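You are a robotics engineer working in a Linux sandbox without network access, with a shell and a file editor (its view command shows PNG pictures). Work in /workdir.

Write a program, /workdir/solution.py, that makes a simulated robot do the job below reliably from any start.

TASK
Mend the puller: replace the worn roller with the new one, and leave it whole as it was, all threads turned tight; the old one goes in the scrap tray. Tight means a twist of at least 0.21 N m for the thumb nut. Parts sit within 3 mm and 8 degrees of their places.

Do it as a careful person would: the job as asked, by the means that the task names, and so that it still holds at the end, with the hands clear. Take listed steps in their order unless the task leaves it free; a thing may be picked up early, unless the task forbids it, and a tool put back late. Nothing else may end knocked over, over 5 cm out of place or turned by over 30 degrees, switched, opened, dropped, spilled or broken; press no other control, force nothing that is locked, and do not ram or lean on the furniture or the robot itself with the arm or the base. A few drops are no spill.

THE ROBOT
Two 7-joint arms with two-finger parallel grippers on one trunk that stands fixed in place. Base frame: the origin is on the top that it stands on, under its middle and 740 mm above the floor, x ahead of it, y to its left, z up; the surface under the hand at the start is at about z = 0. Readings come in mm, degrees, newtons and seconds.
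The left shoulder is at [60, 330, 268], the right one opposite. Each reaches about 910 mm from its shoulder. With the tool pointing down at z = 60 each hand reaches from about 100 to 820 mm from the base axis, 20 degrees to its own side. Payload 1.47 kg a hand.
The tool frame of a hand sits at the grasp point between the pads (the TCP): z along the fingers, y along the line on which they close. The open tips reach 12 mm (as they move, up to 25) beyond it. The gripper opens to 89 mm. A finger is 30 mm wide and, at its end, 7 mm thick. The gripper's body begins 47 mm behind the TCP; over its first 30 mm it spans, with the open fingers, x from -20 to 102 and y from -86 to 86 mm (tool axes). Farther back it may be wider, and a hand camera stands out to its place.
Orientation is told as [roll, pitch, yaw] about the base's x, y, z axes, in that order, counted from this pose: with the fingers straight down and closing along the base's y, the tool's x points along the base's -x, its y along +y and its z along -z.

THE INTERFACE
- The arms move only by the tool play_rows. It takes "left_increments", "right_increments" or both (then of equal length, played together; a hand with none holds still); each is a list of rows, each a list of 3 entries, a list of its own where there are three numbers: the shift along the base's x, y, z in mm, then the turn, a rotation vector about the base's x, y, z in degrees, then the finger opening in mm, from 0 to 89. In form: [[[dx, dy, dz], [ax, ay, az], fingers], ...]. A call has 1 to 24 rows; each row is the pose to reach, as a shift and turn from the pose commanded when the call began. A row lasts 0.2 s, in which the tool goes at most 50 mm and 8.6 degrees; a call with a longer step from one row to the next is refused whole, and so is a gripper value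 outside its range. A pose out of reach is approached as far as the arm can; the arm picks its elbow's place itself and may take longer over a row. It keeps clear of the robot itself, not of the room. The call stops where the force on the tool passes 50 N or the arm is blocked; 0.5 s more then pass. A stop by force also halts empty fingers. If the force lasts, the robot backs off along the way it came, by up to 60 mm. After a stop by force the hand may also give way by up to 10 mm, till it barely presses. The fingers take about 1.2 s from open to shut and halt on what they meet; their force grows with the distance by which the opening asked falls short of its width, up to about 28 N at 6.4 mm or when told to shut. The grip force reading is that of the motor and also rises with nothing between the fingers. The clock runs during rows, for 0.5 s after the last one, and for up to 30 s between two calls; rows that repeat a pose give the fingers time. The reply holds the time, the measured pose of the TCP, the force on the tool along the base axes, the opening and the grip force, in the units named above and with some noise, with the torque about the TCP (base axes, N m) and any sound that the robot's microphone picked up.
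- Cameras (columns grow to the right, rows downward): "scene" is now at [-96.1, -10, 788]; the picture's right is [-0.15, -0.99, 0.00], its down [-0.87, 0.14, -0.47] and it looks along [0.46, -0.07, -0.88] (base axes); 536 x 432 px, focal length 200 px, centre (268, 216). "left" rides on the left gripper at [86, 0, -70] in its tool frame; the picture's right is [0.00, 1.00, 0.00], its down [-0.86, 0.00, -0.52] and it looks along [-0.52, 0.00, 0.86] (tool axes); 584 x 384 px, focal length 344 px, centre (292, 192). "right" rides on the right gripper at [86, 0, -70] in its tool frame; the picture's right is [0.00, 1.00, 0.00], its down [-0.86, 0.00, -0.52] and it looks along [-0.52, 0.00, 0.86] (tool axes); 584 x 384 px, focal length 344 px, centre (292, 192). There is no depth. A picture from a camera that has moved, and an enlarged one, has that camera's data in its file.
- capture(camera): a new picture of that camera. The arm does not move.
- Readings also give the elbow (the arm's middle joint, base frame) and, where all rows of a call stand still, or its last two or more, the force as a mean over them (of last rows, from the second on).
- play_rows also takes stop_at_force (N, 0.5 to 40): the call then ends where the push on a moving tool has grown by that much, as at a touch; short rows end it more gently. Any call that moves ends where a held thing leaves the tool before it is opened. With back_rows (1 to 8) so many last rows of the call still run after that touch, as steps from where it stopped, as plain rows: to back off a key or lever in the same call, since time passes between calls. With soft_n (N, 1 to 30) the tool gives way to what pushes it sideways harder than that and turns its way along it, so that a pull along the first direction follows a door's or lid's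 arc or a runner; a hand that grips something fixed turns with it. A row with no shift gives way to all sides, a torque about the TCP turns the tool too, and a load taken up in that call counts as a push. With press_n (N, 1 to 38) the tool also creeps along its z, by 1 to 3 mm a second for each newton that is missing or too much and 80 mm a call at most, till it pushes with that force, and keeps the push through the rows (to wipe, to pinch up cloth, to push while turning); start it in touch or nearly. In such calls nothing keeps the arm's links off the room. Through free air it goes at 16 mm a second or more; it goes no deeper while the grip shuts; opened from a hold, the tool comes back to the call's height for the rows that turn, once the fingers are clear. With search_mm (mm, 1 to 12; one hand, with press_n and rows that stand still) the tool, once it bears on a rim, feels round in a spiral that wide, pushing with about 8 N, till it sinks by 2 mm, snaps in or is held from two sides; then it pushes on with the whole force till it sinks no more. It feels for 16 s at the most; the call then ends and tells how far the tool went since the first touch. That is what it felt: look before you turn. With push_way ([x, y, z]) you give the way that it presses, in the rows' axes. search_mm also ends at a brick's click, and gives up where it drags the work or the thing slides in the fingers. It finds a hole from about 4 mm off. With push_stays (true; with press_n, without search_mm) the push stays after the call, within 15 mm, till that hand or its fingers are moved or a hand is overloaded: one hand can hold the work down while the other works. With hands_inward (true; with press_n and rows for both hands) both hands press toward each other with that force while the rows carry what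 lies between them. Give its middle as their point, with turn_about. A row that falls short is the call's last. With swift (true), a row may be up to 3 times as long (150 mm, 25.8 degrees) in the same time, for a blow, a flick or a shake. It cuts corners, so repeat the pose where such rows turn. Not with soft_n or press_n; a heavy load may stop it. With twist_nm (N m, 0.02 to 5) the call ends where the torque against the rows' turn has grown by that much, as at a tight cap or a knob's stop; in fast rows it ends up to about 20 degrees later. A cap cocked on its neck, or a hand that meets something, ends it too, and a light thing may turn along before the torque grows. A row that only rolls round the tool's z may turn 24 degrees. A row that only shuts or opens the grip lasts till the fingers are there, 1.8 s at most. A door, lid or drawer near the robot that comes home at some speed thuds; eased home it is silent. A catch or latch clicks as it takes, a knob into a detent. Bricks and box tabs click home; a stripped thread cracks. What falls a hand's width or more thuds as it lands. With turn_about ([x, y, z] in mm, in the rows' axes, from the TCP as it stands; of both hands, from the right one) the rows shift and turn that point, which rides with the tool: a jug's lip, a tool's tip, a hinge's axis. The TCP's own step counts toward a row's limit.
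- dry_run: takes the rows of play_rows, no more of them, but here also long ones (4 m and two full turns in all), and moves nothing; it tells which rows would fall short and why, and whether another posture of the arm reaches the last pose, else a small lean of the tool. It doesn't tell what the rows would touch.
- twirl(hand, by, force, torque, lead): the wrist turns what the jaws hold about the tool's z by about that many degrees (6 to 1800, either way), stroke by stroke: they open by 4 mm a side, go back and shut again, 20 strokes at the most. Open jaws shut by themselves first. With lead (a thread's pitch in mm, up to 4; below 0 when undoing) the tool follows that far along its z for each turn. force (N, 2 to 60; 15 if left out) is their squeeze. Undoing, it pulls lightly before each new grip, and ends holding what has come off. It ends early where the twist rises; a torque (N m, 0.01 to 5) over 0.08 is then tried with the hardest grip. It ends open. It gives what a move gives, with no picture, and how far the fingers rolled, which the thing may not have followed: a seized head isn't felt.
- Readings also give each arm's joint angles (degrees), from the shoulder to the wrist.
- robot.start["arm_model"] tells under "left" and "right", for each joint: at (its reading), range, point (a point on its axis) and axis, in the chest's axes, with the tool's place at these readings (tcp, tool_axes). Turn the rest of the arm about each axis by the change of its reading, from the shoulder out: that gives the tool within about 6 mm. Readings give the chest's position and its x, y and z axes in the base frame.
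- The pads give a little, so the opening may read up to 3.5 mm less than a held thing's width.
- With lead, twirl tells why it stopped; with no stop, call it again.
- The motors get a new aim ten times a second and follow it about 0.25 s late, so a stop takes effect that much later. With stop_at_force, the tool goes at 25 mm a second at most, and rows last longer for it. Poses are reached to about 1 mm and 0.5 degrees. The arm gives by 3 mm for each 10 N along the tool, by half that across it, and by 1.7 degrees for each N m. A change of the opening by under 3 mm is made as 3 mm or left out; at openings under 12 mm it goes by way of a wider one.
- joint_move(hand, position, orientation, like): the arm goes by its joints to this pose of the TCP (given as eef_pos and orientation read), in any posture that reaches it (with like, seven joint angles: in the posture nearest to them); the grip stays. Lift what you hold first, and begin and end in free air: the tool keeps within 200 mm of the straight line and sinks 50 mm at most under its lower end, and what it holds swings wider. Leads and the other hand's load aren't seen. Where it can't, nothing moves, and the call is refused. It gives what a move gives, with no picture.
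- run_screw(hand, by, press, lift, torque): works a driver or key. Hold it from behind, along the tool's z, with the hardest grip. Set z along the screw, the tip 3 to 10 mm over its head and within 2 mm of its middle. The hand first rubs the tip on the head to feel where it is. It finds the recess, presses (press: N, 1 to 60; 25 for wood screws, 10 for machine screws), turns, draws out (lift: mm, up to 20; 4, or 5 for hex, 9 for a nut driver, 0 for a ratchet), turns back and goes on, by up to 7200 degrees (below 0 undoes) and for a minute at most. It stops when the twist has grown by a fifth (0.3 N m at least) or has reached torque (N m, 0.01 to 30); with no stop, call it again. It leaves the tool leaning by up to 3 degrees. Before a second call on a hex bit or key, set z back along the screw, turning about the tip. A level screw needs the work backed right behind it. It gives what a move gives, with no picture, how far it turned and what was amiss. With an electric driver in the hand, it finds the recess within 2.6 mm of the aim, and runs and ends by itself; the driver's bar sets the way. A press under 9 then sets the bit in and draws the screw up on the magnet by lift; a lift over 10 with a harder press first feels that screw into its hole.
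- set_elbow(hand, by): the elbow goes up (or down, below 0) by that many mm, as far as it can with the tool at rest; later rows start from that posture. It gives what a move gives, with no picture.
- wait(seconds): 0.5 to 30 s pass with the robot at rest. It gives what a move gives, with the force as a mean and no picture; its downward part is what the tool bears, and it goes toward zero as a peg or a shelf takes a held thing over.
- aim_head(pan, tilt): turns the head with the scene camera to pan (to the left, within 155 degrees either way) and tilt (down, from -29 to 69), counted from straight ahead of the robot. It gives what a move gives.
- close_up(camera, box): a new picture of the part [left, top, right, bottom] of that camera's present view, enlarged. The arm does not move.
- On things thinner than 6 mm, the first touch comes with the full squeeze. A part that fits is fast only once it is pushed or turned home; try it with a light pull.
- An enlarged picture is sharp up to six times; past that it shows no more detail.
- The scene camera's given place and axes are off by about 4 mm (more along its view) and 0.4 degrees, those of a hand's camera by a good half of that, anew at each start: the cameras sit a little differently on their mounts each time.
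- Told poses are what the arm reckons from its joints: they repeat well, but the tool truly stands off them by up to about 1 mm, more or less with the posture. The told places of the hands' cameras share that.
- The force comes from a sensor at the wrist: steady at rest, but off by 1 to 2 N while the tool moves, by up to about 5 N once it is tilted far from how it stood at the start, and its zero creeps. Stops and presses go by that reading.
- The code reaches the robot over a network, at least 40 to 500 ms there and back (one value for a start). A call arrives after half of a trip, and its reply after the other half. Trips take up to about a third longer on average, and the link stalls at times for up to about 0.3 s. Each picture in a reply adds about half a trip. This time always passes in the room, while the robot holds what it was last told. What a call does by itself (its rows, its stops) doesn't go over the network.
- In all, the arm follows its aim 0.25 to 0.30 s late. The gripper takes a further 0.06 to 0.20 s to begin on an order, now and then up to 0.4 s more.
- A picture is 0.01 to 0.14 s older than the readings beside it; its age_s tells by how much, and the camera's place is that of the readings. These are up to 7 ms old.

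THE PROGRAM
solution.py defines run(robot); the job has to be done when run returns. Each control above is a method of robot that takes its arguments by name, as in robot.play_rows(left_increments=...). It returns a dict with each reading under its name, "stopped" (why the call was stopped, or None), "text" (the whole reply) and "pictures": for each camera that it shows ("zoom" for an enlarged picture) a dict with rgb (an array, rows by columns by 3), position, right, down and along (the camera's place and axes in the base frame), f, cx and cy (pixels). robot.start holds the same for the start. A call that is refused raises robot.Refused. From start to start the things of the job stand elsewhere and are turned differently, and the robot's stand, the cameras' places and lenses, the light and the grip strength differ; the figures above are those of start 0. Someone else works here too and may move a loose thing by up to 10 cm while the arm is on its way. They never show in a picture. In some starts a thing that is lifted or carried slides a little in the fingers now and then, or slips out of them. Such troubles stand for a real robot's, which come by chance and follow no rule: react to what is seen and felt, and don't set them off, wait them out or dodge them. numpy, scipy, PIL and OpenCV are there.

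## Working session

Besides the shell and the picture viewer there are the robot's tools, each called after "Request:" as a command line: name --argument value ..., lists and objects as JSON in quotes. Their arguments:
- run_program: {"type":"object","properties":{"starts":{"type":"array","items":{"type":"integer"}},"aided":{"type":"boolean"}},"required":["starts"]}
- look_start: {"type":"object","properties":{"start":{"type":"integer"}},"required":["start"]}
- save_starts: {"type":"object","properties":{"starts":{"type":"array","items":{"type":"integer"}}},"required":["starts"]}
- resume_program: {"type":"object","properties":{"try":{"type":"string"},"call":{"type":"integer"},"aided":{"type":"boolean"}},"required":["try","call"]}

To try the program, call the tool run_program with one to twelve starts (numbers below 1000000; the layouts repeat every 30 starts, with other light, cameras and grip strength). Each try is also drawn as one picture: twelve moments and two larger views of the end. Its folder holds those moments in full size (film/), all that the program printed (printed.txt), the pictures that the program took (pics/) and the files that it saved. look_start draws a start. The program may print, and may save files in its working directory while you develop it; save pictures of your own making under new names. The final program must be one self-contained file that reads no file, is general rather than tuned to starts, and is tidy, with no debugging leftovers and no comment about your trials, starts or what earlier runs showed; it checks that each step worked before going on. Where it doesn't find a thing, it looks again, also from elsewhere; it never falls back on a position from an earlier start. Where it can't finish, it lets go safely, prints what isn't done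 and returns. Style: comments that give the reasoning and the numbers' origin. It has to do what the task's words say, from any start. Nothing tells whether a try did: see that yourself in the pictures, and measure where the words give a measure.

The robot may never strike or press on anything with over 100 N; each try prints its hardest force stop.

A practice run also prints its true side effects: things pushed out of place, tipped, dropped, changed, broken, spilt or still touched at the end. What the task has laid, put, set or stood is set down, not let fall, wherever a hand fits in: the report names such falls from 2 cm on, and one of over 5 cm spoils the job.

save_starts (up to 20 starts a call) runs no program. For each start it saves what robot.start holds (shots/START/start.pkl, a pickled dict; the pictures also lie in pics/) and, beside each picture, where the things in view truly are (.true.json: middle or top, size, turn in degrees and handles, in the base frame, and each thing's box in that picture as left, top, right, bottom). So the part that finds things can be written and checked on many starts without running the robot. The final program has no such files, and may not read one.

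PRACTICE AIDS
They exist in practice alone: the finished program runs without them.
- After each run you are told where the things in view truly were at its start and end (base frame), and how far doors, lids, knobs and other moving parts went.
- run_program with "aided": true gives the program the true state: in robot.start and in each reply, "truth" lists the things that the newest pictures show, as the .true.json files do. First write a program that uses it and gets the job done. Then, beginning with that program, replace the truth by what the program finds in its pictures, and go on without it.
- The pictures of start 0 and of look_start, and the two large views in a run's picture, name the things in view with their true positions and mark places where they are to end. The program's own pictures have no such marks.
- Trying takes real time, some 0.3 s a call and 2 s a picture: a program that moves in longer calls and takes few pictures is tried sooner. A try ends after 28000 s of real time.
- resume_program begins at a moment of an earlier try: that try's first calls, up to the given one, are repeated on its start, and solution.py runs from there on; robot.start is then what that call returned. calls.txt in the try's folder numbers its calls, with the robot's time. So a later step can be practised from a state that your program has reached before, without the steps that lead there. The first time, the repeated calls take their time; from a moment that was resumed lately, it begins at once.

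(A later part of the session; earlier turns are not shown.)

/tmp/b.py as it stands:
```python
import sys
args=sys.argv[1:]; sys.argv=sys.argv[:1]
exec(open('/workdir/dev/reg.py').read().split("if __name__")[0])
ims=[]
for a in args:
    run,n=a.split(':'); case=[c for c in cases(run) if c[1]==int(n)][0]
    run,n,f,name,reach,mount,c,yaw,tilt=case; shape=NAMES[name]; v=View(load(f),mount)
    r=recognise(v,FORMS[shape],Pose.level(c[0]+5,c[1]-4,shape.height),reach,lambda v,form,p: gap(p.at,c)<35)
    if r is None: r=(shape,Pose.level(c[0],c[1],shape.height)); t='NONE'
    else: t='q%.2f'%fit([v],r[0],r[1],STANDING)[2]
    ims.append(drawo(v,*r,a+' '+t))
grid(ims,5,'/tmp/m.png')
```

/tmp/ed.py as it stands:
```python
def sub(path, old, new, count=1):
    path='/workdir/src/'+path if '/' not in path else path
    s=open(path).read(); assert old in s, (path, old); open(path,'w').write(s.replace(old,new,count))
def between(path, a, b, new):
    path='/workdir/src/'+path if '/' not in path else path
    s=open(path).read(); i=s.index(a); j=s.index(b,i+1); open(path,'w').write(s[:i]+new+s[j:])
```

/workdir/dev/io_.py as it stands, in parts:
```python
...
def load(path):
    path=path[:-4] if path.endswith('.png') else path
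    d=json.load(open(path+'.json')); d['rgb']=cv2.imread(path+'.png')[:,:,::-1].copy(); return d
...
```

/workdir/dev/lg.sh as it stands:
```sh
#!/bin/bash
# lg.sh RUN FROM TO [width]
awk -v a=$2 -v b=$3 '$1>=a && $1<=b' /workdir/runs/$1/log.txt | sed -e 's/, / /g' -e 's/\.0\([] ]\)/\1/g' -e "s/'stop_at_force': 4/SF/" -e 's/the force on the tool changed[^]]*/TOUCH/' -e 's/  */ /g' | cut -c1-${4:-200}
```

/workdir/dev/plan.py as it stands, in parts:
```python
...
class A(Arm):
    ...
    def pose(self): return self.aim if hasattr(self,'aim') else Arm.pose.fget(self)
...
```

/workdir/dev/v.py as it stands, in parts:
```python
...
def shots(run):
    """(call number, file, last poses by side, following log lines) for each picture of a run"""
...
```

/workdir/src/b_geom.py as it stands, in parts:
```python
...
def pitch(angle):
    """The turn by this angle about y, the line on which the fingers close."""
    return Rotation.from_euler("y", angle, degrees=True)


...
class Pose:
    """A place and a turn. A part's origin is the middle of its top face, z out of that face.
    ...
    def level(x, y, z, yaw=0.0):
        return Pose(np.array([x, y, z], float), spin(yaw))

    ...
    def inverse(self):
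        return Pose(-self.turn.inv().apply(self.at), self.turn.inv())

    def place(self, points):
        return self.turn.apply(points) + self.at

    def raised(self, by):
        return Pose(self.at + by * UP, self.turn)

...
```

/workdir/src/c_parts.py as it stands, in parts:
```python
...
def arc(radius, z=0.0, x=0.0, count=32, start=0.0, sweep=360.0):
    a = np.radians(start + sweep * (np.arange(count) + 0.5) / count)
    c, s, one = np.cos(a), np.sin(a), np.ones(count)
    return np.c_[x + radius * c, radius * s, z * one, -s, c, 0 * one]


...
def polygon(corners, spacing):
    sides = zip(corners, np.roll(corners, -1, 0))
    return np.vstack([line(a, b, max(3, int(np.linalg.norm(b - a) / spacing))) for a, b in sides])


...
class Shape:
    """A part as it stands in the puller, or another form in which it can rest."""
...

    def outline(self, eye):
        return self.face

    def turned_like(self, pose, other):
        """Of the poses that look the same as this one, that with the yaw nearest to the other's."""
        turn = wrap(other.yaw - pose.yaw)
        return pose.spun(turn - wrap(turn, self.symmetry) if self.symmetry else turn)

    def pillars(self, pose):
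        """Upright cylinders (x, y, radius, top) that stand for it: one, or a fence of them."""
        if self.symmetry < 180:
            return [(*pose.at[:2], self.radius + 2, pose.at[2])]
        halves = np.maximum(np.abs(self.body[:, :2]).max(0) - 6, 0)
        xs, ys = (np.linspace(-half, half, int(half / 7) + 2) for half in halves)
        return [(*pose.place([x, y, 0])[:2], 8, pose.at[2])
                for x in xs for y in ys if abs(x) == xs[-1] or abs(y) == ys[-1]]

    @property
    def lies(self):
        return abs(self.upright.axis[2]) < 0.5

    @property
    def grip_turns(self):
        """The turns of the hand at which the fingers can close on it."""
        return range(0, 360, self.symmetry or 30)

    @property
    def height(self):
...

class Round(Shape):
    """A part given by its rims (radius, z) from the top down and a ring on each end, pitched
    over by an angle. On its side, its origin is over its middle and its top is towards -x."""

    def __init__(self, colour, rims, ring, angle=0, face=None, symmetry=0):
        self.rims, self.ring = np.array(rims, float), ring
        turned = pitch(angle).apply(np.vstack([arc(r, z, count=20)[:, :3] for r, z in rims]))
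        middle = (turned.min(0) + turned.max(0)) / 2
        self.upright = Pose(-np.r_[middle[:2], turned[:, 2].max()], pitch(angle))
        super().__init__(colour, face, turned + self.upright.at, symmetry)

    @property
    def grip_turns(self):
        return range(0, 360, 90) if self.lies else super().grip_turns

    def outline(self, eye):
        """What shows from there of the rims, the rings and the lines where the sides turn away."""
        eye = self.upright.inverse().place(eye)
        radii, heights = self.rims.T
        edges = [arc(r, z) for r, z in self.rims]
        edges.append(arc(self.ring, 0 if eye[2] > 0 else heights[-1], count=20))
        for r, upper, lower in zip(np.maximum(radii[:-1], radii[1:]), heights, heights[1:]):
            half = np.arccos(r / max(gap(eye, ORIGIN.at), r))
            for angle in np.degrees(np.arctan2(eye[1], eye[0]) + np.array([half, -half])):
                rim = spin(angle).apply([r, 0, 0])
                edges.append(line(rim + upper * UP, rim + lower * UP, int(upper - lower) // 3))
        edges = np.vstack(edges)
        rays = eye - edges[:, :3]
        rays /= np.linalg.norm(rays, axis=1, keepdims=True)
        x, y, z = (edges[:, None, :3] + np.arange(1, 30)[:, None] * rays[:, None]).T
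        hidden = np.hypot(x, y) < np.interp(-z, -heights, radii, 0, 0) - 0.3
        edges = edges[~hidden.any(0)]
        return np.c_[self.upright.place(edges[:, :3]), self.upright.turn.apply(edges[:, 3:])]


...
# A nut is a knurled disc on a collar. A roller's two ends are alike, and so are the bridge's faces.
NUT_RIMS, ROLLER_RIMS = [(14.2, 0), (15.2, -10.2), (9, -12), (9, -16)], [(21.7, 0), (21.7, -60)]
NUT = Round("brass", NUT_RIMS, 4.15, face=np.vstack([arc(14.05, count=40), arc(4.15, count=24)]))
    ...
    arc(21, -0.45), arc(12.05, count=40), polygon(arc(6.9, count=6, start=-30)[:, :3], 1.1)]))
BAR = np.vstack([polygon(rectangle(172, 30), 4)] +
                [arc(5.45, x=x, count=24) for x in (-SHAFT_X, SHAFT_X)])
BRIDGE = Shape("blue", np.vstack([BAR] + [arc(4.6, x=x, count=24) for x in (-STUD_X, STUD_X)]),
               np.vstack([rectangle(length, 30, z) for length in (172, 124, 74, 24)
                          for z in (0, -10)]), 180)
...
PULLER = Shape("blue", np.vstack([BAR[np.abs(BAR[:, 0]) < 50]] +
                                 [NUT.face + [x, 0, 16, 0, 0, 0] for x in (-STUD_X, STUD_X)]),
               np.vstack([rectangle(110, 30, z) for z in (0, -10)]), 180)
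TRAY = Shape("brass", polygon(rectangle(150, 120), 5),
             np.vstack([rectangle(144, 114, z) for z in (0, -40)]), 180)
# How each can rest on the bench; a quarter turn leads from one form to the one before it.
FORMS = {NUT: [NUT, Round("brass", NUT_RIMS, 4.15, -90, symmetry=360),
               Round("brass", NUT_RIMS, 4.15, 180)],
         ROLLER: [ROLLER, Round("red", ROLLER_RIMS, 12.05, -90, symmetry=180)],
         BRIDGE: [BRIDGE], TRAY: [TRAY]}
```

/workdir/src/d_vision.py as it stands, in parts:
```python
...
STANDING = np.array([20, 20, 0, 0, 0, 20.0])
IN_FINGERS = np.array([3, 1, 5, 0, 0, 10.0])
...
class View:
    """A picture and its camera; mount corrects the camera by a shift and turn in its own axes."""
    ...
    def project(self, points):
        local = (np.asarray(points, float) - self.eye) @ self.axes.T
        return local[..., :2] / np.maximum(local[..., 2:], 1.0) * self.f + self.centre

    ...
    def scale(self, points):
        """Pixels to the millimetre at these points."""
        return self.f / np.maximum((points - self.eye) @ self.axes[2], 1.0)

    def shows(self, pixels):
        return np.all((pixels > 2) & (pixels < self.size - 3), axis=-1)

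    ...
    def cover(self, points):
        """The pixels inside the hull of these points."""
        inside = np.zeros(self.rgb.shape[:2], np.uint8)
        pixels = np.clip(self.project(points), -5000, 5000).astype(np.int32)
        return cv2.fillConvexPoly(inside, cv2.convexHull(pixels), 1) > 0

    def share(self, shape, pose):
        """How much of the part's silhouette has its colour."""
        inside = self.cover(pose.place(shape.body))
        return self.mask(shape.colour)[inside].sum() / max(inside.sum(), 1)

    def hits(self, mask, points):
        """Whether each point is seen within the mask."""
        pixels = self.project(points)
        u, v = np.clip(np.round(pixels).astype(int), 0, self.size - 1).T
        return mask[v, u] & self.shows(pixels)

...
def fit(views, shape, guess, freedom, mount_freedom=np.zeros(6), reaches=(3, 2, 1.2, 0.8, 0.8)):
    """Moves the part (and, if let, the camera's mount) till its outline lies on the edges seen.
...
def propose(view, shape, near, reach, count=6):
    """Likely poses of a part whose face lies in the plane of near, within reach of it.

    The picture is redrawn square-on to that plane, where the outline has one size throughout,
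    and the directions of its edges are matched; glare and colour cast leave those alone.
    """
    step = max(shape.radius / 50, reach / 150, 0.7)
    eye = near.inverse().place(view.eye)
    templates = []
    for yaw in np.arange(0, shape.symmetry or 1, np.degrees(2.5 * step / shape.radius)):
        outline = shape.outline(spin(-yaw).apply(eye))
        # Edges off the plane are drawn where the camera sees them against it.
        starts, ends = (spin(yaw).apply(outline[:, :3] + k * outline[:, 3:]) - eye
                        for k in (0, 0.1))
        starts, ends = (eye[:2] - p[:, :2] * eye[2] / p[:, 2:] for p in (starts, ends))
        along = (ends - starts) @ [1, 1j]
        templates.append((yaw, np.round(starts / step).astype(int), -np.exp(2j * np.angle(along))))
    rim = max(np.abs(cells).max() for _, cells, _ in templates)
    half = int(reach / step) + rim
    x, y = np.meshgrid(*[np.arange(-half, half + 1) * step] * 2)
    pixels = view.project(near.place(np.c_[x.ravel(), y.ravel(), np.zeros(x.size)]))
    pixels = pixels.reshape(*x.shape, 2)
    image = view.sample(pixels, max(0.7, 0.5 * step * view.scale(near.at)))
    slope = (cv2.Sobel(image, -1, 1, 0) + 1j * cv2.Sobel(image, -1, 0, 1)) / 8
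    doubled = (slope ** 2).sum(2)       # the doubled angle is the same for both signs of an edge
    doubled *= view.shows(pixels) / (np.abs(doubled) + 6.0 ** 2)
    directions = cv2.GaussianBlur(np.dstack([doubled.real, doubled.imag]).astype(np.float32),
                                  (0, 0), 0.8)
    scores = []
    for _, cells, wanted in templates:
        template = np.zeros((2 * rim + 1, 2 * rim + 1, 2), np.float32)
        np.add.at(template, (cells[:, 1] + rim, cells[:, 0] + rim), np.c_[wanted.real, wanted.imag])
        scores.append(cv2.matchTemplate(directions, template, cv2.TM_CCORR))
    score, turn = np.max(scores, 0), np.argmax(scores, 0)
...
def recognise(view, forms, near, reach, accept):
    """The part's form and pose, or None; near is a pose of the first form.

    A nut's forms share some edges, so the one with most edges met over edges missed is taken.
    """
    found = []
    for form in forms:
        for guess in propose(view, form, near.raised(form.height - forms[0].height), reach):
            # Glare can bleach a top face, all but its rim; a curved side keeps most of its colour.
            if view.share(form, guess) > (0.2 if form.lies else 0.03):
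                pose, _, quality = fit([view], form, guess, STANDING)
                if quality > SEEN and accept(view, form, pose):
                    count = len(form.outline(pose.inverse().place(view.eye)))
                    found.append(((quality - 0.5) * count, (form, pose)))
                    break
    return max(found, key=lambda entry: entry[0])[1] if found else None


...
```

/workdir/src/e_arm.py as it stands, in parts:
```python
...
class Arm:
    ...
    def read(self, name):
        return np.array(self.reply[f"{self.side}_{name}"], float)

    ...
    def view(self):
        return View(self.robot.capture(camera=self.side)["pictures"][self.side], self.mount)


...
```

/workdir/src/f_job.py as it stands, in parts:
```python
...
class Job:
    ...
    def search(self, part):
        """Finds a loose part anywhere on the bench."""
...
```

View /tmp/m.png

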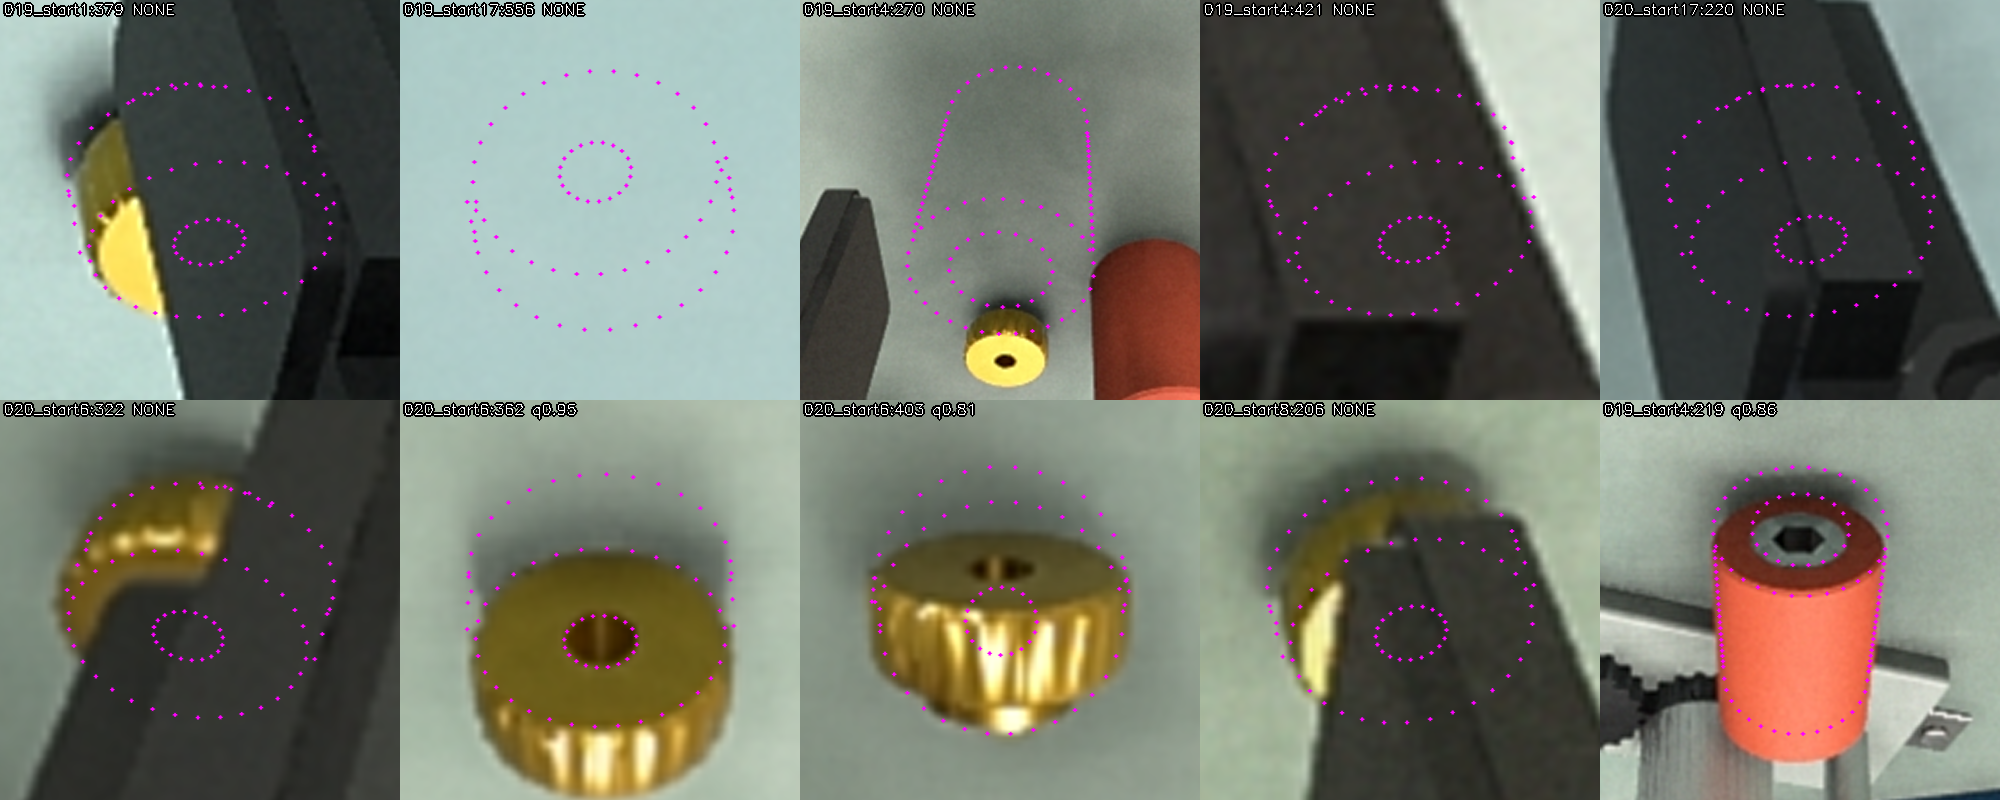

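```bash
cd /workdir; cat > /tmp/e4.py <<'EOF'
exec(open('/tmp/ed.py').read())
d='d_vision.py'
sub(d,'''        templates.append((yaw, np.round(starts / step).astype(int), -np.exp(2j * np.angle(along))))
''','''        wanted = -along ** 2 / np.abs(along) / np.abs(along).sum()  # each counts by its length
        templates.append((yaw, np.round(starts / step).astype(int), wanted))
''')
sub(d,'''    pixels = view.project(near.place(np.c_[x.ravel(), y.ravel(), np.zeros(x.size)]))
    pixels = pixels.reshape(*x.shape, 2)
''','''    points = near.place(np.c_[x.ravel(), y.ravel(), np.zeros(x.size)])
    pixels = view.project(points).reshape(*x.shape, 2)
    coloured = view.hits(view.mask(shape.colour), points).reshape(x.shape)
    weight = np.where(cv2.dilate(coloured.astype(np.uint8), np.ones((7, 7))), 1, 0.4)
''')
sub(d,'doubled *= view.shows(pixels) / (','doubled *= weight * view.shows(pixels) / (')
sub(d,'''    and the directions of its edges are matched; glare and colour cast leave those alone.''','''    and the directions of its edges are matched; glare and colour cast leave those alone. Edges
    next to the part's colour count most.''')
sub(d,'''    A nut's forms share some edges, so the one with most edges met over edges missed is taken.
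''','''    A nut's forms can have like edges, shadow and all; the true one also holds its colour in.
''')
sub(d,'''                    count = len(form.outline(pose.inverse().place(view.eye)))
                    found.append(((quality - 0.5) * count, (form, pose)))
''','''                    found.append((quality + view.share(form, pose, 5), (form, pose)))
''')
between(d,'    def share(self, shape, pose):','    def hits(','''    def share(self, shape, pose, margin=0):
        """How much of the part's silhouette has its colour, less how much of the margin has."""
        mask, inside = self.mask(shape.colour), self.cover(pose.place(shape.body))
        side = 2 * int(margin * self.scale(pose.at)) + 1
        around = (cv2.dilate(inside.astype(np.uint8), np.ones((side, side))) > 0) & ~inside
        return (mask[inside].sum() - 2 * mask[around].sum()) / max(inside.sum(), 1)

''')
EOF
python /tmp/e4.py; export OMP_NUM_THREADS=1 OPENBLAS_NUM_THREADS=1; time python dev/reg.py all '019_*' '020_*'
```

```text
('bridge', 0) 37 err med 0.9 max 5.7 q [0.92 0.98 1.  ] t max 0.3
('new roller', 0) 70 err med 1.1 max 32.0 q [0.93 0.94 0.99] t max 0.8
('new roller', 1) 9 err med 1.1 max 9.8 q [0.86 0.89 0.97] t max 0.8
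('scrap tray', 0) 32 err med 1.8 max 6.2 q [0.81 0.81 0.91] t max 0.3
('thumb nut', 0) 62 err med 1.0 max 17.0 q [0.82 0.88 0.96] t max 1.1
('thumb nut', 1) 8 err med 1.4 max 9.8 q [0.75 0.76 0.87] t max 1.0
('thumb nut', 2) 113 err med 0.9 max 9.6 q [0.74 0.89 0.94] t max 1.0
BAD 019_start1 379 thumb nut want 0 got None err 0.0 q 0.00
BAD 019_start17 423 thumb nut want 2 got 0 err 5.9 q 0.96
BAD 019_start17 440 thumb nut want 2 got 0 err 2.0 q 0.96
BAD 019_start17 457 thumb nut want 2 got 0 err 1.6 q 0.92
BAD 019_start17 479 thumb nut want 2 got 0 err 1.3 q 0.96
BAD 019_start17 496 thumb nut want 2 got 0 err 2.1 q 0.97
BAD 019_start17 513 thumb nut want 2 got 0 err 1.6 q 0.97
BAD 019_start17 523 thumb nut want 2 got 0 err 1.8 q 0.92
BAD 019_start17 534 thumb nut want 2 got 0 err 1.5 q 0.96
BAD 019_start17 556 thumb nut want 2 got None err 0.0 q 0.00
BAD 019_start17 565 thumb nut want 2 got None err 0.0 q 0.00
BAD 019_start4 212 new roller want -1 got None err 0.0 q 0.00
BAD 019_start4 214 new roller want -1 got None err 0.0 q 0.00
BAD 019_start4 219 new roller want -1 got 1 err 4.3 q 0.86
BAD 019_start4 222 new roller want -1 got None err 0.0 q 0.00
BAD 019_start4 270 new roller want 0 got None err 0.0 q 0.00
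BAD 019_start4 274 new roller want 0 got None err 0.0 q 0.00
BAD 019_start4 421 thumb nut want 0 got None err 0.0 q 0.00
BAD 019_start6 257 thumb nut want 2 got 0 err 1.7 q 0.91
BAD 019_start6 338 thumb nut want 2 got 0 err 1.5 q 0.94
BAD 019_start6 375 thumb nut want 2 got 0 err 1.7 q 0.97
BAD 019_start6 392 thumb nut want 2 got 0 err 0.9 q 0.95
BAD 019_start6 520 thumb nut want 2 got 0 err 3.3 q 0.91
BAD 020_start17 220 thumb nut want 0 got None err 0.0 q 0.00
BAD 020_start6 322 thumb nut want 0 got None err 0.0 q 0.00
BAD 020_start8 206 thumb nut want 0 got None err 0.0 q 0.00
BAD 020_start8 209 thumb nut want 0 got None err 0.0 q 0.00
real	1m45.859s
user	3m16.761s
sys	0m3.153s
```

```bash
cd /workdir; python /tmp/b.py 019_start17:423 019_start17:440 019_start17:457 019_start17:523 019_start6:257 019_start6:338 019_start6:375 019_start6:520 019_start17:556 020_start6:362
```

```text
(no output)
```

View /tmp/m.png

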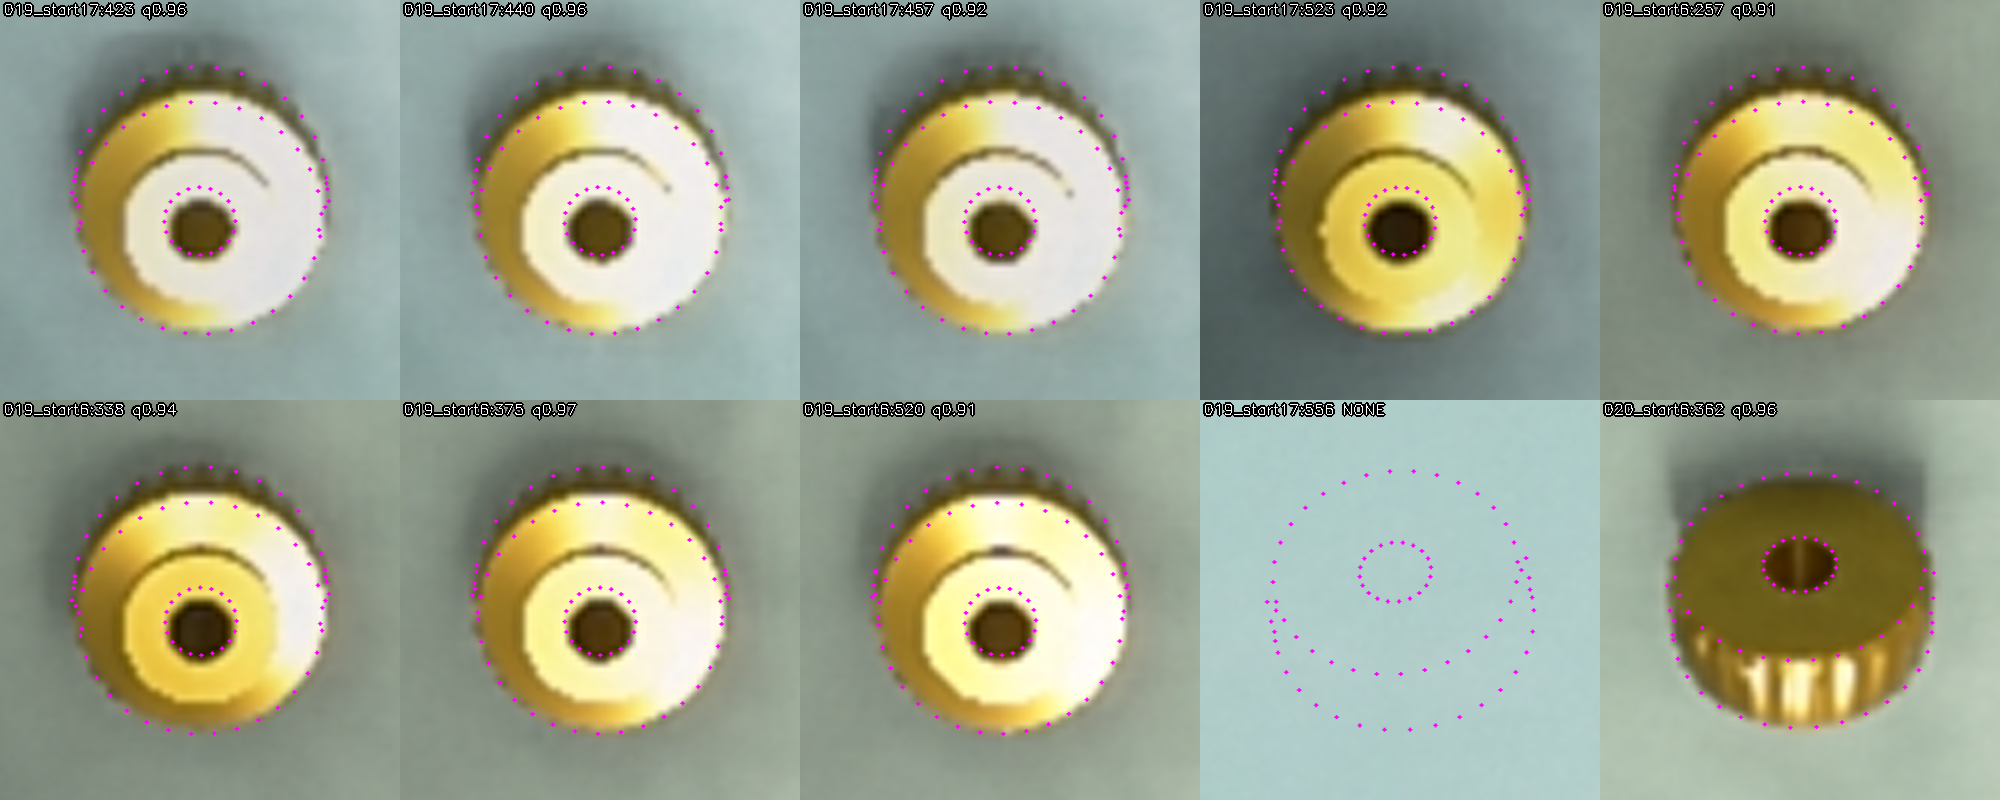

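```bash
cd /workdir; cat > /tmp/e5.py <<'EOF'
exec(open('/tmp/ed.py').read())
d='d_vision.py'
sub(d,'''    A nut's forms can have like edges, shadow and all; the true one also holds its colour in.
''','''    A nut's forms share many edges. The true one meets most of them and holds its colour in.
''')
sub(d,'''                    found.append((quality + view.share(form, pose, 5), (form, pose)))
''','''                    met = (quality - 0.5) * len(form.outline(pose.inverse().place(view.eye)))
                    found.append((met / 50 + view.share(form, pose, 5), (form, pose)))
''')
EOF
python /tmp/e5.py; export OMP_NUM_THREADS=1 OPENBLAS_NUM_THREADS=1; time python dev/reg.py nut '016_*' '019_*' '020_*'; grep -n "fit(\[\|fit(views" src/*.py
```

```text
('thumb nut', 0) 70 err med 0.9 max 17.0 q [0.82 0.89 0.96] t max 1.1
('thumb nut', 1) 8 err med 1.4 max 9.8 q [0.75 0.76 0.87] t max 0.9
('thumb nut', 2) 126 err med 0.9 max 9.6 q [0.74 0.88 0.94] t max 1.0
BAD 016_start0 262 thumb nut want 0 got None err 0.0 q 0.00
BAD 016_start12 263 thumb nut want 0 got None err 0.0 q 0.00
BAD 016_start12 266 thumb nut want 0 got None err 0.0 q 0.00
BAD 016_start2 242 thumb nut want 0 got None err 0.0 q 0.00
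BAD 019_start1 379 thumb nut want 0 got None err 0.0 q 0.00
BAD 019_start17 556 thumb nut want 2 got None err 0.0 q 0.00
BAD 019_start17 565 thumb nut want 2 got None err 0.0 q 0.00
BAD 019_start4 421 thumb nut want 0 got None err 0.0 q 0.00
BAD 020_start17 220 thumb nut want 0 got None err 0.0 q 0.00
BAD 020_start6 322 thumb nut want 0 got None err 0.0 q 0.00
BAD 020_start8 206 thumb nut want 0 got None err 0.0 q 0.00
BAD 020_start8 209 thumb nut want 0 got None err 0.0 q 0.00
src/d_vision.py:118:def fit(views, shape, guess, freedom, mount_freedom=np.zeros(6), reaches=(3, 2, 1.2, 0.8, 0.8)):
src/d_vision.py:162:    fits = [fit([view], shape, guess.raised(rise), freedom) for rise in rises]
src/d_vision.py:224:                pose, _, quality = fit([view], form, guess, STANDING)
src/f_job.py:200:                pose = fit([close], ROLLER, pose, STANDING)[0]
src/f_job.py:252:                poses.append(fit(views[-1:], PULLER, pose, STANDING)[0])
src/f_job.py:255:            puller, mount, quality = fit(views, PULLER, guess, STANDING, MOUNT_ERROR,
real	1m15.145s
user	2m19.849s
sys	0m2.481s
```

```bash
cd /workdir; cat > /tmp/e6.py <<'EOF'
exec(open('/tmp/ed.py').read())
c='c_parts.py'
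between(c,'class Round(Shape):','    @property\n    def grip_turns(self):\n        return range(0, 360, 90)','''class Round(Shape):
    """A part given by its rims (radius, z) from the top down and the marks on either end, pitched
    over by an angle. On its side, its origin is over its middle and its top is towards -x."""

    def __init__(self, colour, rims, marks, symmetry=0, angle=0):
        self.rims, self.marks = np.array(rims, float), marks
        turned = pitch(angle).apply(np.vstack([arc(r, z, count=20)[:, :3] for r, z in rims]))
        middle = (turned.min(0) + turned.max(0)) / 2
        self.upright = Pose(-np.r_[middle[:2], turned[:, 2].max()], pitch(angle))
        super().__init__(colour, np.vstack([arc(*rims[0], count=40), marks]),
                         turned + self.upright.at, symmetry)

''')
sub(c,'''        edges.append(arc(self.ring, 0 if eye[2] > 0 else heights[-1], count=20))
''','''        edges.append(self.marks + [0, 0, 0 if eye[2] > 0 else heights[-1], 0, 0, 0])
''')
sub(c,'of the rims, the rings and','of the rims, the marks and')
between(c,'NUT_RIMS, ROLLER_RIMS','BAR = np.vstack','''NUT_RIMS, BORE = [(14.05, 0), (15.2, -10.2), (9, -12), (9, -16)], arc(4.15, count=24)
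ROLLER_RIMS, HUB = [(21.3, 0), (22, -60)], arc(12.05, count=40)
HEXAGON = polygon(arc(6.9, count=6, start=-30)[:, :3], 1.1)
NUT = Round("brass", NUT_RIMS, BORE)
ROLLER = Round("red", ROLLER_RIMS, np.vstack([HUB, HEXAGON]), 60)
''')
s=open('/workdir/src/'+c).read(); i=s.index('FORMS = {')
open('/workdir/src/'+c,'w').write(s[:i]+'''FORMS = {NUT: [NUT, Round("brass", NUT_RIMS, BORE, 360, -90), Round("brass", NUT_RIMS, BORE, 0, 180)],
         ROLLER: [ROLLER, Round("red", ROLLER_RIMS, HUB, 180, -90)],
         BRIDGE: [BRIDGE], TRAY: [TRAY]}
''')
sub(c,'''    def outline(self, eye):
        return self.face
''','''    def outline(self, eye):
        return self.face

    @property
    def top(self):
        """The shape with only its top face's edges, which are the sharpest and never hidden."""
        return Shape(self.colour, self.face, self.body, self.symmetry)
''')
sub('d_vision.py','fit([view], shape, guess.raised(rise), freedom)','fit([view], shape.top, guess.raised(rise), freedom)')
sub('f_job.py','fit([close], ROLLER, pose, STANDING)','fit([close], ROLLER.top, pose, STANDING)')
EOF
python /tmp/e6.py; sed -n '/^class Round/,$p' src/c_parts.py; grep -n "fit ROLLER" runs/020_start7/log.txt | cut -c1-120| sed -n 1,60p
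```

```text
class Round(Shape):
    """A part given by its rims (radius, z) from the top down and the marks on either end, pitched
    over by an angle. On its side, its origin is over its middle and its top is towards -x."""

    def __init__(self, colour, rims, marks, symmetry=0, angle=0):
        self.rims, self.marks = np.array(rims, float), marks
        turned = pitch(angle).apply(np.vstack([arc(r, z, count=20)[:, :3] for r, z in rims]))
        middle = (turned.min(0) + turned.max(0)) / 2
        self.upright = Pose(-np.r_[middle[:2], turned[:, 2].max()], pitch(angle))
        super().__init__(colour, np.vstack([arc(*rims[0], count=40), marks]),
                         turned + self.upright.at, symmetry)

    @property
    def grip_turns(self):
        return range(0, 360, 90) if self.lies else super().grip_turns

    def outline(self, eye):
        """What shows from there of the rims, the marks and the lines where the sides turn away."""
        eye = self.upright.inverse().place(eye)
        radii, heights = self.rims.T
        edges = [arc(r, z) for r, z in self.rims]
        edges.append(self.marks + [0, 0, 0 if eye[2] > 0 else heights[-1], 0, 0, 0])
        for r, upper, lower in zip(np.maximum(radii[:-1], radii[1:]), heights, heights[1:]):
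            half = np.arccos(r / max(gap(eye, ORIGIN.at), r))
            for angle in np.degrees(np.arctan2(eye[1], eye[0]) + np.array([half, -half])):
                rim = spin(angle).apply([r, 0, 0])
                edges.append(line(rim + upper * UP, rim + lower * UP, int(upper - lower) // 3))
        edges = np.vstack(edges)
        rays = eye - edges[:, :3]
        rays /= np.linalg.norm(rays, axis=1, keepdims=True)
        x, y, z = (edges[:, None, :3] + np.arange(1, 30)[:, None] * rays[:, None]).T
        hidden = np.hypot(x, y) < np.interp(-z, -heights, radii, 0, 0) - 0.3
        edges = edges[~hidden.any(0)]
        return np.c_[self.upright.place(edges[:, :3]), self.upright.turn.apply(edges[:, 3:])]


class Heap(Shape):
    """The rough bulk of a part that has fallen against something and so fits no other form."""
    grip_turns = range(0, 360, 30)


# A nut is a knurled disc on a collar. A roller's two ends are alike, and so are the bridge's faces.
NUT_RIMS, BORE = [(14.05, 0), (15.2, -10.2), (9, -12), (9, -16)], arc(4.15, count=24)
ROLLER_RIMS, HUB = [(21.3, 0), (22, -60)], arc(12.05, count=40)
HEXAGON = polygon(arc(6.9, count=6, start=-30)[:, :3], 1.1)
NUT = Round("brass", NUT_RIMS, BORE)
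ROLLER = Round("red", ROLLER_RIMS, np.vstack([HUB, HEXAGON]), 60)
BAR = np.vstack([polygon(rectangle(172, 30), 4)] +
                [arc(5.45, x=x, count=24) for x in (-SHAFT_X, SHAFT_X)])
BRIDGE = Shape("blue", np.vstack([BAR] + [arc(4.6, x=x, count=24) for x in (-STUD_X, STUD_X)]),
               np.vstack([rectangle(length, 30, z) for length in (172, 124, 74, 24)
                          for z in (0, -10)]), 180)
# The whole puller from above: the nuts stand on the bridge and hide its ends.
PULLER = Shape("blue", np.vstack([BAR[np.abs(BAR[:, 0]) < 50]] +
                                 [NUT.face + [x, 0, 16, 0, 0, 0] for x in (-STUD_X, STUD_X)]),
               np.vstack([rectangle(110, 30, z) for z in (0, -10)]), 180)
TRAY = Shape("brass", polygon(rectangle(150, 120), 5),
             np.vstack([rectangle(144, 114, z) for z in (0, -40)]), 180)
# How each can rest on the bench; a quarter turn leads from one form to the one before it.
FORMS = {NUT: [NUT, Round("brass", NUT_RIMS, BORE, 360, -90), Round("brass", NUT_RIMS, BORE, 0, 180)],
         ROLLER: [ROLLER, Round("red", ROLLER_RIMS, HUB, 180, -90)],
         BRIDGE: [BRIDGE], TRAY: [TRAY]}
34:  23   28.2    fit ROLLER <117.06 122.95 60.00 y50.9 t0.0> q1.00 
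271: 165  322.5    fit ROLLER <118.45 133.04 60.00 y50.2 t0.0> q1.00 
274: 166  322.5    fit ROLLER <118.36 133.10 60.00 y52.5 t0.0> q0.97 
281: 169  328.1    fit ROLLER <118.10 132.92 60.00 y52.0 t0.0> q0.99 
289: 170  328.1    fit ROLLER <118.12 132.90 60.00 y52.8 t0.0> q1.00 
306: 178  340.2    fit ROLLER <230.62 81.78 154.84 y-90.4 t0.1> q0.16 
307: 178  340.2    fit ROLLER <230.77 83.13 156.58 y-87.7 t0.1> q0.21 
308: 178  340.2    fit ROLLER <230.65 83.69 161.06 y-94.2 t0.1> q0.22 
309: 178  340.2    fit ROLLER <230.19 82.43 162.17 y-87.7 t0.1> q0.13 
310: 178  340.2    fit ROLLER <230.45 83.19 166.35 y-89.7 t0.1> q0.99 
311: 178  340.2    fit ROLLER <230.30 81.17 169.40 y-90.0 t0.1> q0.18 
312: 178  340.2    fit ROLLER <231.02 83.92 171.68 y-93.6 t0.1> q0.18 
313: 178  340.2    fit ROLLER <230.45 83.88 175.77 y-86.4 t0.1> q0.28 
314: 178  340.2    fit ROLLER <230.39 80.16 176.08 y-89.8 t0.1> q0.32 
336: 187  359.5    fit ROLLER <229.55 83.37 83.71 y91.0 t0.0> q0.93 
337: 187  359.5    fit ROLLER <229.55 83.43 83.88 y89.2 t0.0> q0.92 
338: 187  359.5    fit ROLLER <230.33 83.00 88.67 y95.1 t0.0> q0.53 
339: 187  359.5    fit ROLLER <230.53 83.06 95.14 y95.4 t0.0> q0.45 
340: 187  359.5    fit ROLLER <230.59 82.95 96.85 y90.4 t0.0> q0.41 
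341: 187  359.5    fit ROLLER <230.56 83.03 100.69 y87.5 t0.0> q0.29 
342: 187  359.5    fit ROLLER <230.54 83.08 107.05 y88.4 t0.0> q0.21 
```

```bash
cd /workdir; cat > /tmp/e7.py <<'EOF'
exec(open('/tmp/ed.py').read())
c='c_parts.py'
sub(c,'[(21.3, 0), (22, -60)]','[(21, -0.45), (22, -60)]')
sub(c,'''        turned = pitch(angle).apply(np.vstack([arc(r, z, count=20)[:, :3] for r, z in rims]))
''','''        points = np.vstack([marks[:1]] + [arc(r, z, count=20) for r, z in rims])[:, :3]
        turned = pitch(angle).apply(points)
''')
sub(c,'''FORMS = {NUT: [NUT, Round("brass", NUT_RIMS, BORE, 360, -90), Round("brass", NUT_RIMS, BORE, 0, 180)],''','''FORMS = {NUT: [NUT, Round("brass", NUT_RIMS, BORE, 360, -90),
               Round("brass", NUT_RIMS, BORE, 0, 180)],''')
EOF
python /tmp/e7.py; cat > /tmp/t3.py <<'EOF'
exec(open('/workdir/dev/v.py').read())
print([(f.height,f.radius) for s in FORMS.values() for f in s])
for run in ['020_start7','020_start9','020_start15','020_start18']:
    mount=np.zeros(6)
    for n,f,last,ls in shots(run):
        for l in ls:
            m=re.search(r'fit PULLER.*\[(.*)\]',l)
            if m: mount=np.array(m.group(1).split(),float)
            m=re.search(r'<< in_hand \( right\) = <(.*) y(.*) t',l)
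            if m:
                shape={'NUT':NUT,'ROLLER':ROLLER,'BRIDGE':BRIDGE}[ls[1].split()[3]]
                p=Pose.level(*map(float,m.group(1).split()),float(m.group(2))); v=View(load(f),mount)
                print(run,n,ls[1].split()[3],' '.join('%.2f'%fit([v],shape.top,Pose(p.at+[0.5,0.5,dz],p.turn),IN_FINGERS)[2] for dz in np.arange(-4,4.1,0.5)))
EOF
python /tmp/t3.py
```

```text
[(np.float64(16.0), np.float64(15.200000000000001)), (np.float64(30.025725554092187), np.float64(16.01785619173106)), (np.float64(16.0), np.float64(15.200000000000001)), (np.float64(60.0), np.float64(22.000000000000004)), (np.float64(43.45828698618606), np.float64(37.04261973650658)), (np.float64(10.0), np.float64(87.29833904490967)), (np.float64(40.0), np.float64(91.83136719008381))]
020_start7 178 ROLLER 0.23 0.17 0.16 0.98 0.98 0.98 0.98 0.97 0.98 0.98 0.98 0.98 0.98 0.98 0.98 0.17 0.14
020_start7 201 BRIDGE 0.98 0.97 0.97 0.97 0.97 0.97 0.97 0.97 0.96 0.97 0.97 0.97 0.97 0.97 0.98 0.97 0.97
020_start7 240 NUT 0.98 0.98 0.98 0.98 0.98 0.98 0.98 0.98 0.98 0.98 0.98 0.98 0.98 0.98 0.98 0.98 0.98
020_start7 308 NUT 0.97 0.97 0.97 0.97 0.97 0.97 0.97 0.97 0.97 0.97 0.97 0.97 0.97 0.97 0.97 0.97 0.97
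020_start9 192 ROLLER 0.15 0.14 0.13 0.98 0.99 0.99 0.99 0.98 0.99 0.98 0.98 0.98 0.98 0.98 0.98 0.13 0.12
020_start9 240 BRIDGE 0.99 0.99 0.99 1.00 0.99 0.99 0.99 0.99 0.99 0.99 0.99 0.99 1.00 0.99 0.99 0.99 0.99
020_start9 290 NUT 0.98 0.97 0.98 0.98 0.98 0.98 0.98 0.98 0.98 0.98 0.98 0.98 0.98 0.98 0.98 0.19 0.16
020_start9 354 NUT 0.94 0.92 0.92 0.92 0.94 0.94 0.94 0.94 0.94 0.94 0.92 0.92 0.92 0.12 0.12 0.12 0.12
020_start15 176 ROLLER 0.24 0.26 0.25 0.98 0.99 0.98 0.98 0.98 0.99 0.99 0.99 0.97 0.99 0.98 0.99 0.24 0.24
020_start15 199 BRIDGE 0.97 0.99 0.98 0.98 0.98 0.98 0.98 0.98 0.98 0.98 0.97 0.99 0.96 0.98 0.98 0.98 0.97
020_start15 219 NUT 0.95 0.95 0.95 0.94 0.94 0.94 0.94 0.94 0.95 0.94 0.94 0.94 0.95 0.94 0.95 0.95 0.95
020_start15 283 NUT 0.97 0.97 0.95 0.97 0.95 0.97 0.97 0.97 0.97 0.95 0.97 0.95 0.97 0.95 0.22 0.25 0.30
020_start18 186 ROLLER 0.15 0.16 0.16 0.98 0.96 0.97 0.97 0.97 0.97 0.97 0.97 0.97 0.96 0.97 0.96 0.14 0.13
020_start18 209 BRIDGE 0.96 0.98 0.98 0.98 0.96 0.98 0.97 0.97 0.97 0.96 0.96 0.96 0.97 0.96 0.97 0.97 0.97
020_start18 230 NUT 0.91 0.91 0.91 0.91 0.91 0.91 0.91 0.91 0.91 0.91 0.91 0.91 0.91 0.22 0.17 0.22 0.20
020_start18 297 NUT 0.97 0.98 0.95 0.97 0.97 0.97 0.97 0.97 0.97 0.98 0.97 0.97 0.98 0.95 0.98 0.97 0.97
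020_start18 300 NUT 0.94 0.94 0.94 0.94 0.94 0.94 0.94 0.94 0.94 0.94 0.94 0.94 0.94 0.94 0.94 0.94 0.94
```

```bash
cd /workdir; dev/lg.sh 020_start6 409 426 170 | grep -v " land " | awk '!/ fit / || $NF>"q0.65"' | head -40
```

```text
 409 781 capture {'camera': 'scene'} 
 410 781 close_up {'camera': 'scene' 'box': [103 91 428 353]} 
 411 781 close_up {'camera': 'scene' 'box': [215 175 304 247]} 
 411 781 fit Lying <336.49 18.40 29.77 y-127.8 t0.0> q0.83 
 412 781 close_up {'camera': 'scene' 'box': [192 248 281 320]} 
 412 781 fit NUT <119.67 79.40 16.00 y2.4 t0.0> q1.00 
 413 781 close_up {'camera': 'scene' 'box': [306 198 396 270]} 
 413 781 fit NUT <281.69 -274.35 16.00 y88.6 t0.0> q0.75 
 413 781 << approach ( right thumb nut 0 0) = False
 414 781 dry right every row is in reach
 414 781 << best_grasp ( thumb nut ()) = (right 60 0)
 414 781 >> approach ( right thumb nut 60 0)
 415 788.5 play r 22 [71.2 469.1 -150] [0 0 38.6] 50 -> [281.6 -274.5 180.2] [0.3 0.1 148.5] F [0 0.3 0.1] M -0.05 w 50 j137 [-26 36 16] 
 416 788.5 capture {'camera': 'right'} 
 416 788.5 << look ( right thumb nut 130) = False
 416 788.5 >> search ( thumb nut)
 417 791.3 play r 5 [-0 0 149.9] [-0 0 0] 50 -> [281.9 -275.2 330.1] [-0.1 0 148.4] F [0.1 0.3 0.1] M -0.04 w 50 j137 [-31 24 17] 
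 418 797.1 play r 22 [-71.2 -469.1 -0] [0.1 -0.1 -38.6] 50 -> [211.1 -742.8 330.3] [0.1 -0.2 110] F [-0.2 0.5 -0.4] M -0.04 w 50 j137 [-60 -9 1] 
 419 798.9 join r {'hand': 'right' 'position': [210.48886306329425 -743.4647531457997 329.99999999999994] 'orientation': [0 0 109.99999999999999] 'like': [-70 0 0 100 0 8
 420 800 aim_head {'pan': 0 'tilt': 62} 
 421 800 capture {'camera': 'scene'} 
 422 800 close_up {'camera': 'scene' 'box': [103 91 428 353]} 
 423 800 close_up {'camera': 'scene' 'box': [215 175 304 247]} 
 423 800 fit Lying <336.48 18.40 29.77 y-127.7 t0.0> q0.80 
 424 800 close_up {'camera': 'scene' 'box': [192 248 281 320]} 
 424 800 fit NUT <119.66 79.44 16.00 y0.9 t0.0> q1.00 
 425 800 close_up {'camera': 'scene' 'box': [306 198 396 270]} 
 425 800 fit Lying <276.28 -240.51 29.77 y-122.7 t0.0> q0.71 
 425 800 << approach ( right thumb nut 60 0) = False
 425 800 !! best_grasp Failure (no hand can get at the thumb nut)
 425 800 !! pick Failure (no hand can get at the thumb nut)
 425 800 !! fetch Failure (no hand can get at the thumb nut)
 425 800 !! offer Failure (no hand can get at the thumb nut)
 425 800 !! screw_on Failure (no hand can get at the thumb nut)
 426 805.4 join l {'hand': 'left' 'position': [210.48886306329425 743.4647531457997 329.99999999999994] 'orientation': [0 0 -109.99999999999999] 'like': [-70 0 0 100 0 80
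 426 805.4 >> screw_on ( thumb nut)
 426 805.4 >> offer ( thumb nut)
 426 805.4 >> fetch ( thumb nut)
 426 805.4 >> pick ( thumb nut)
 426 805.4 !! best_grasp Failure (no hand can get at the thumb nut)
```

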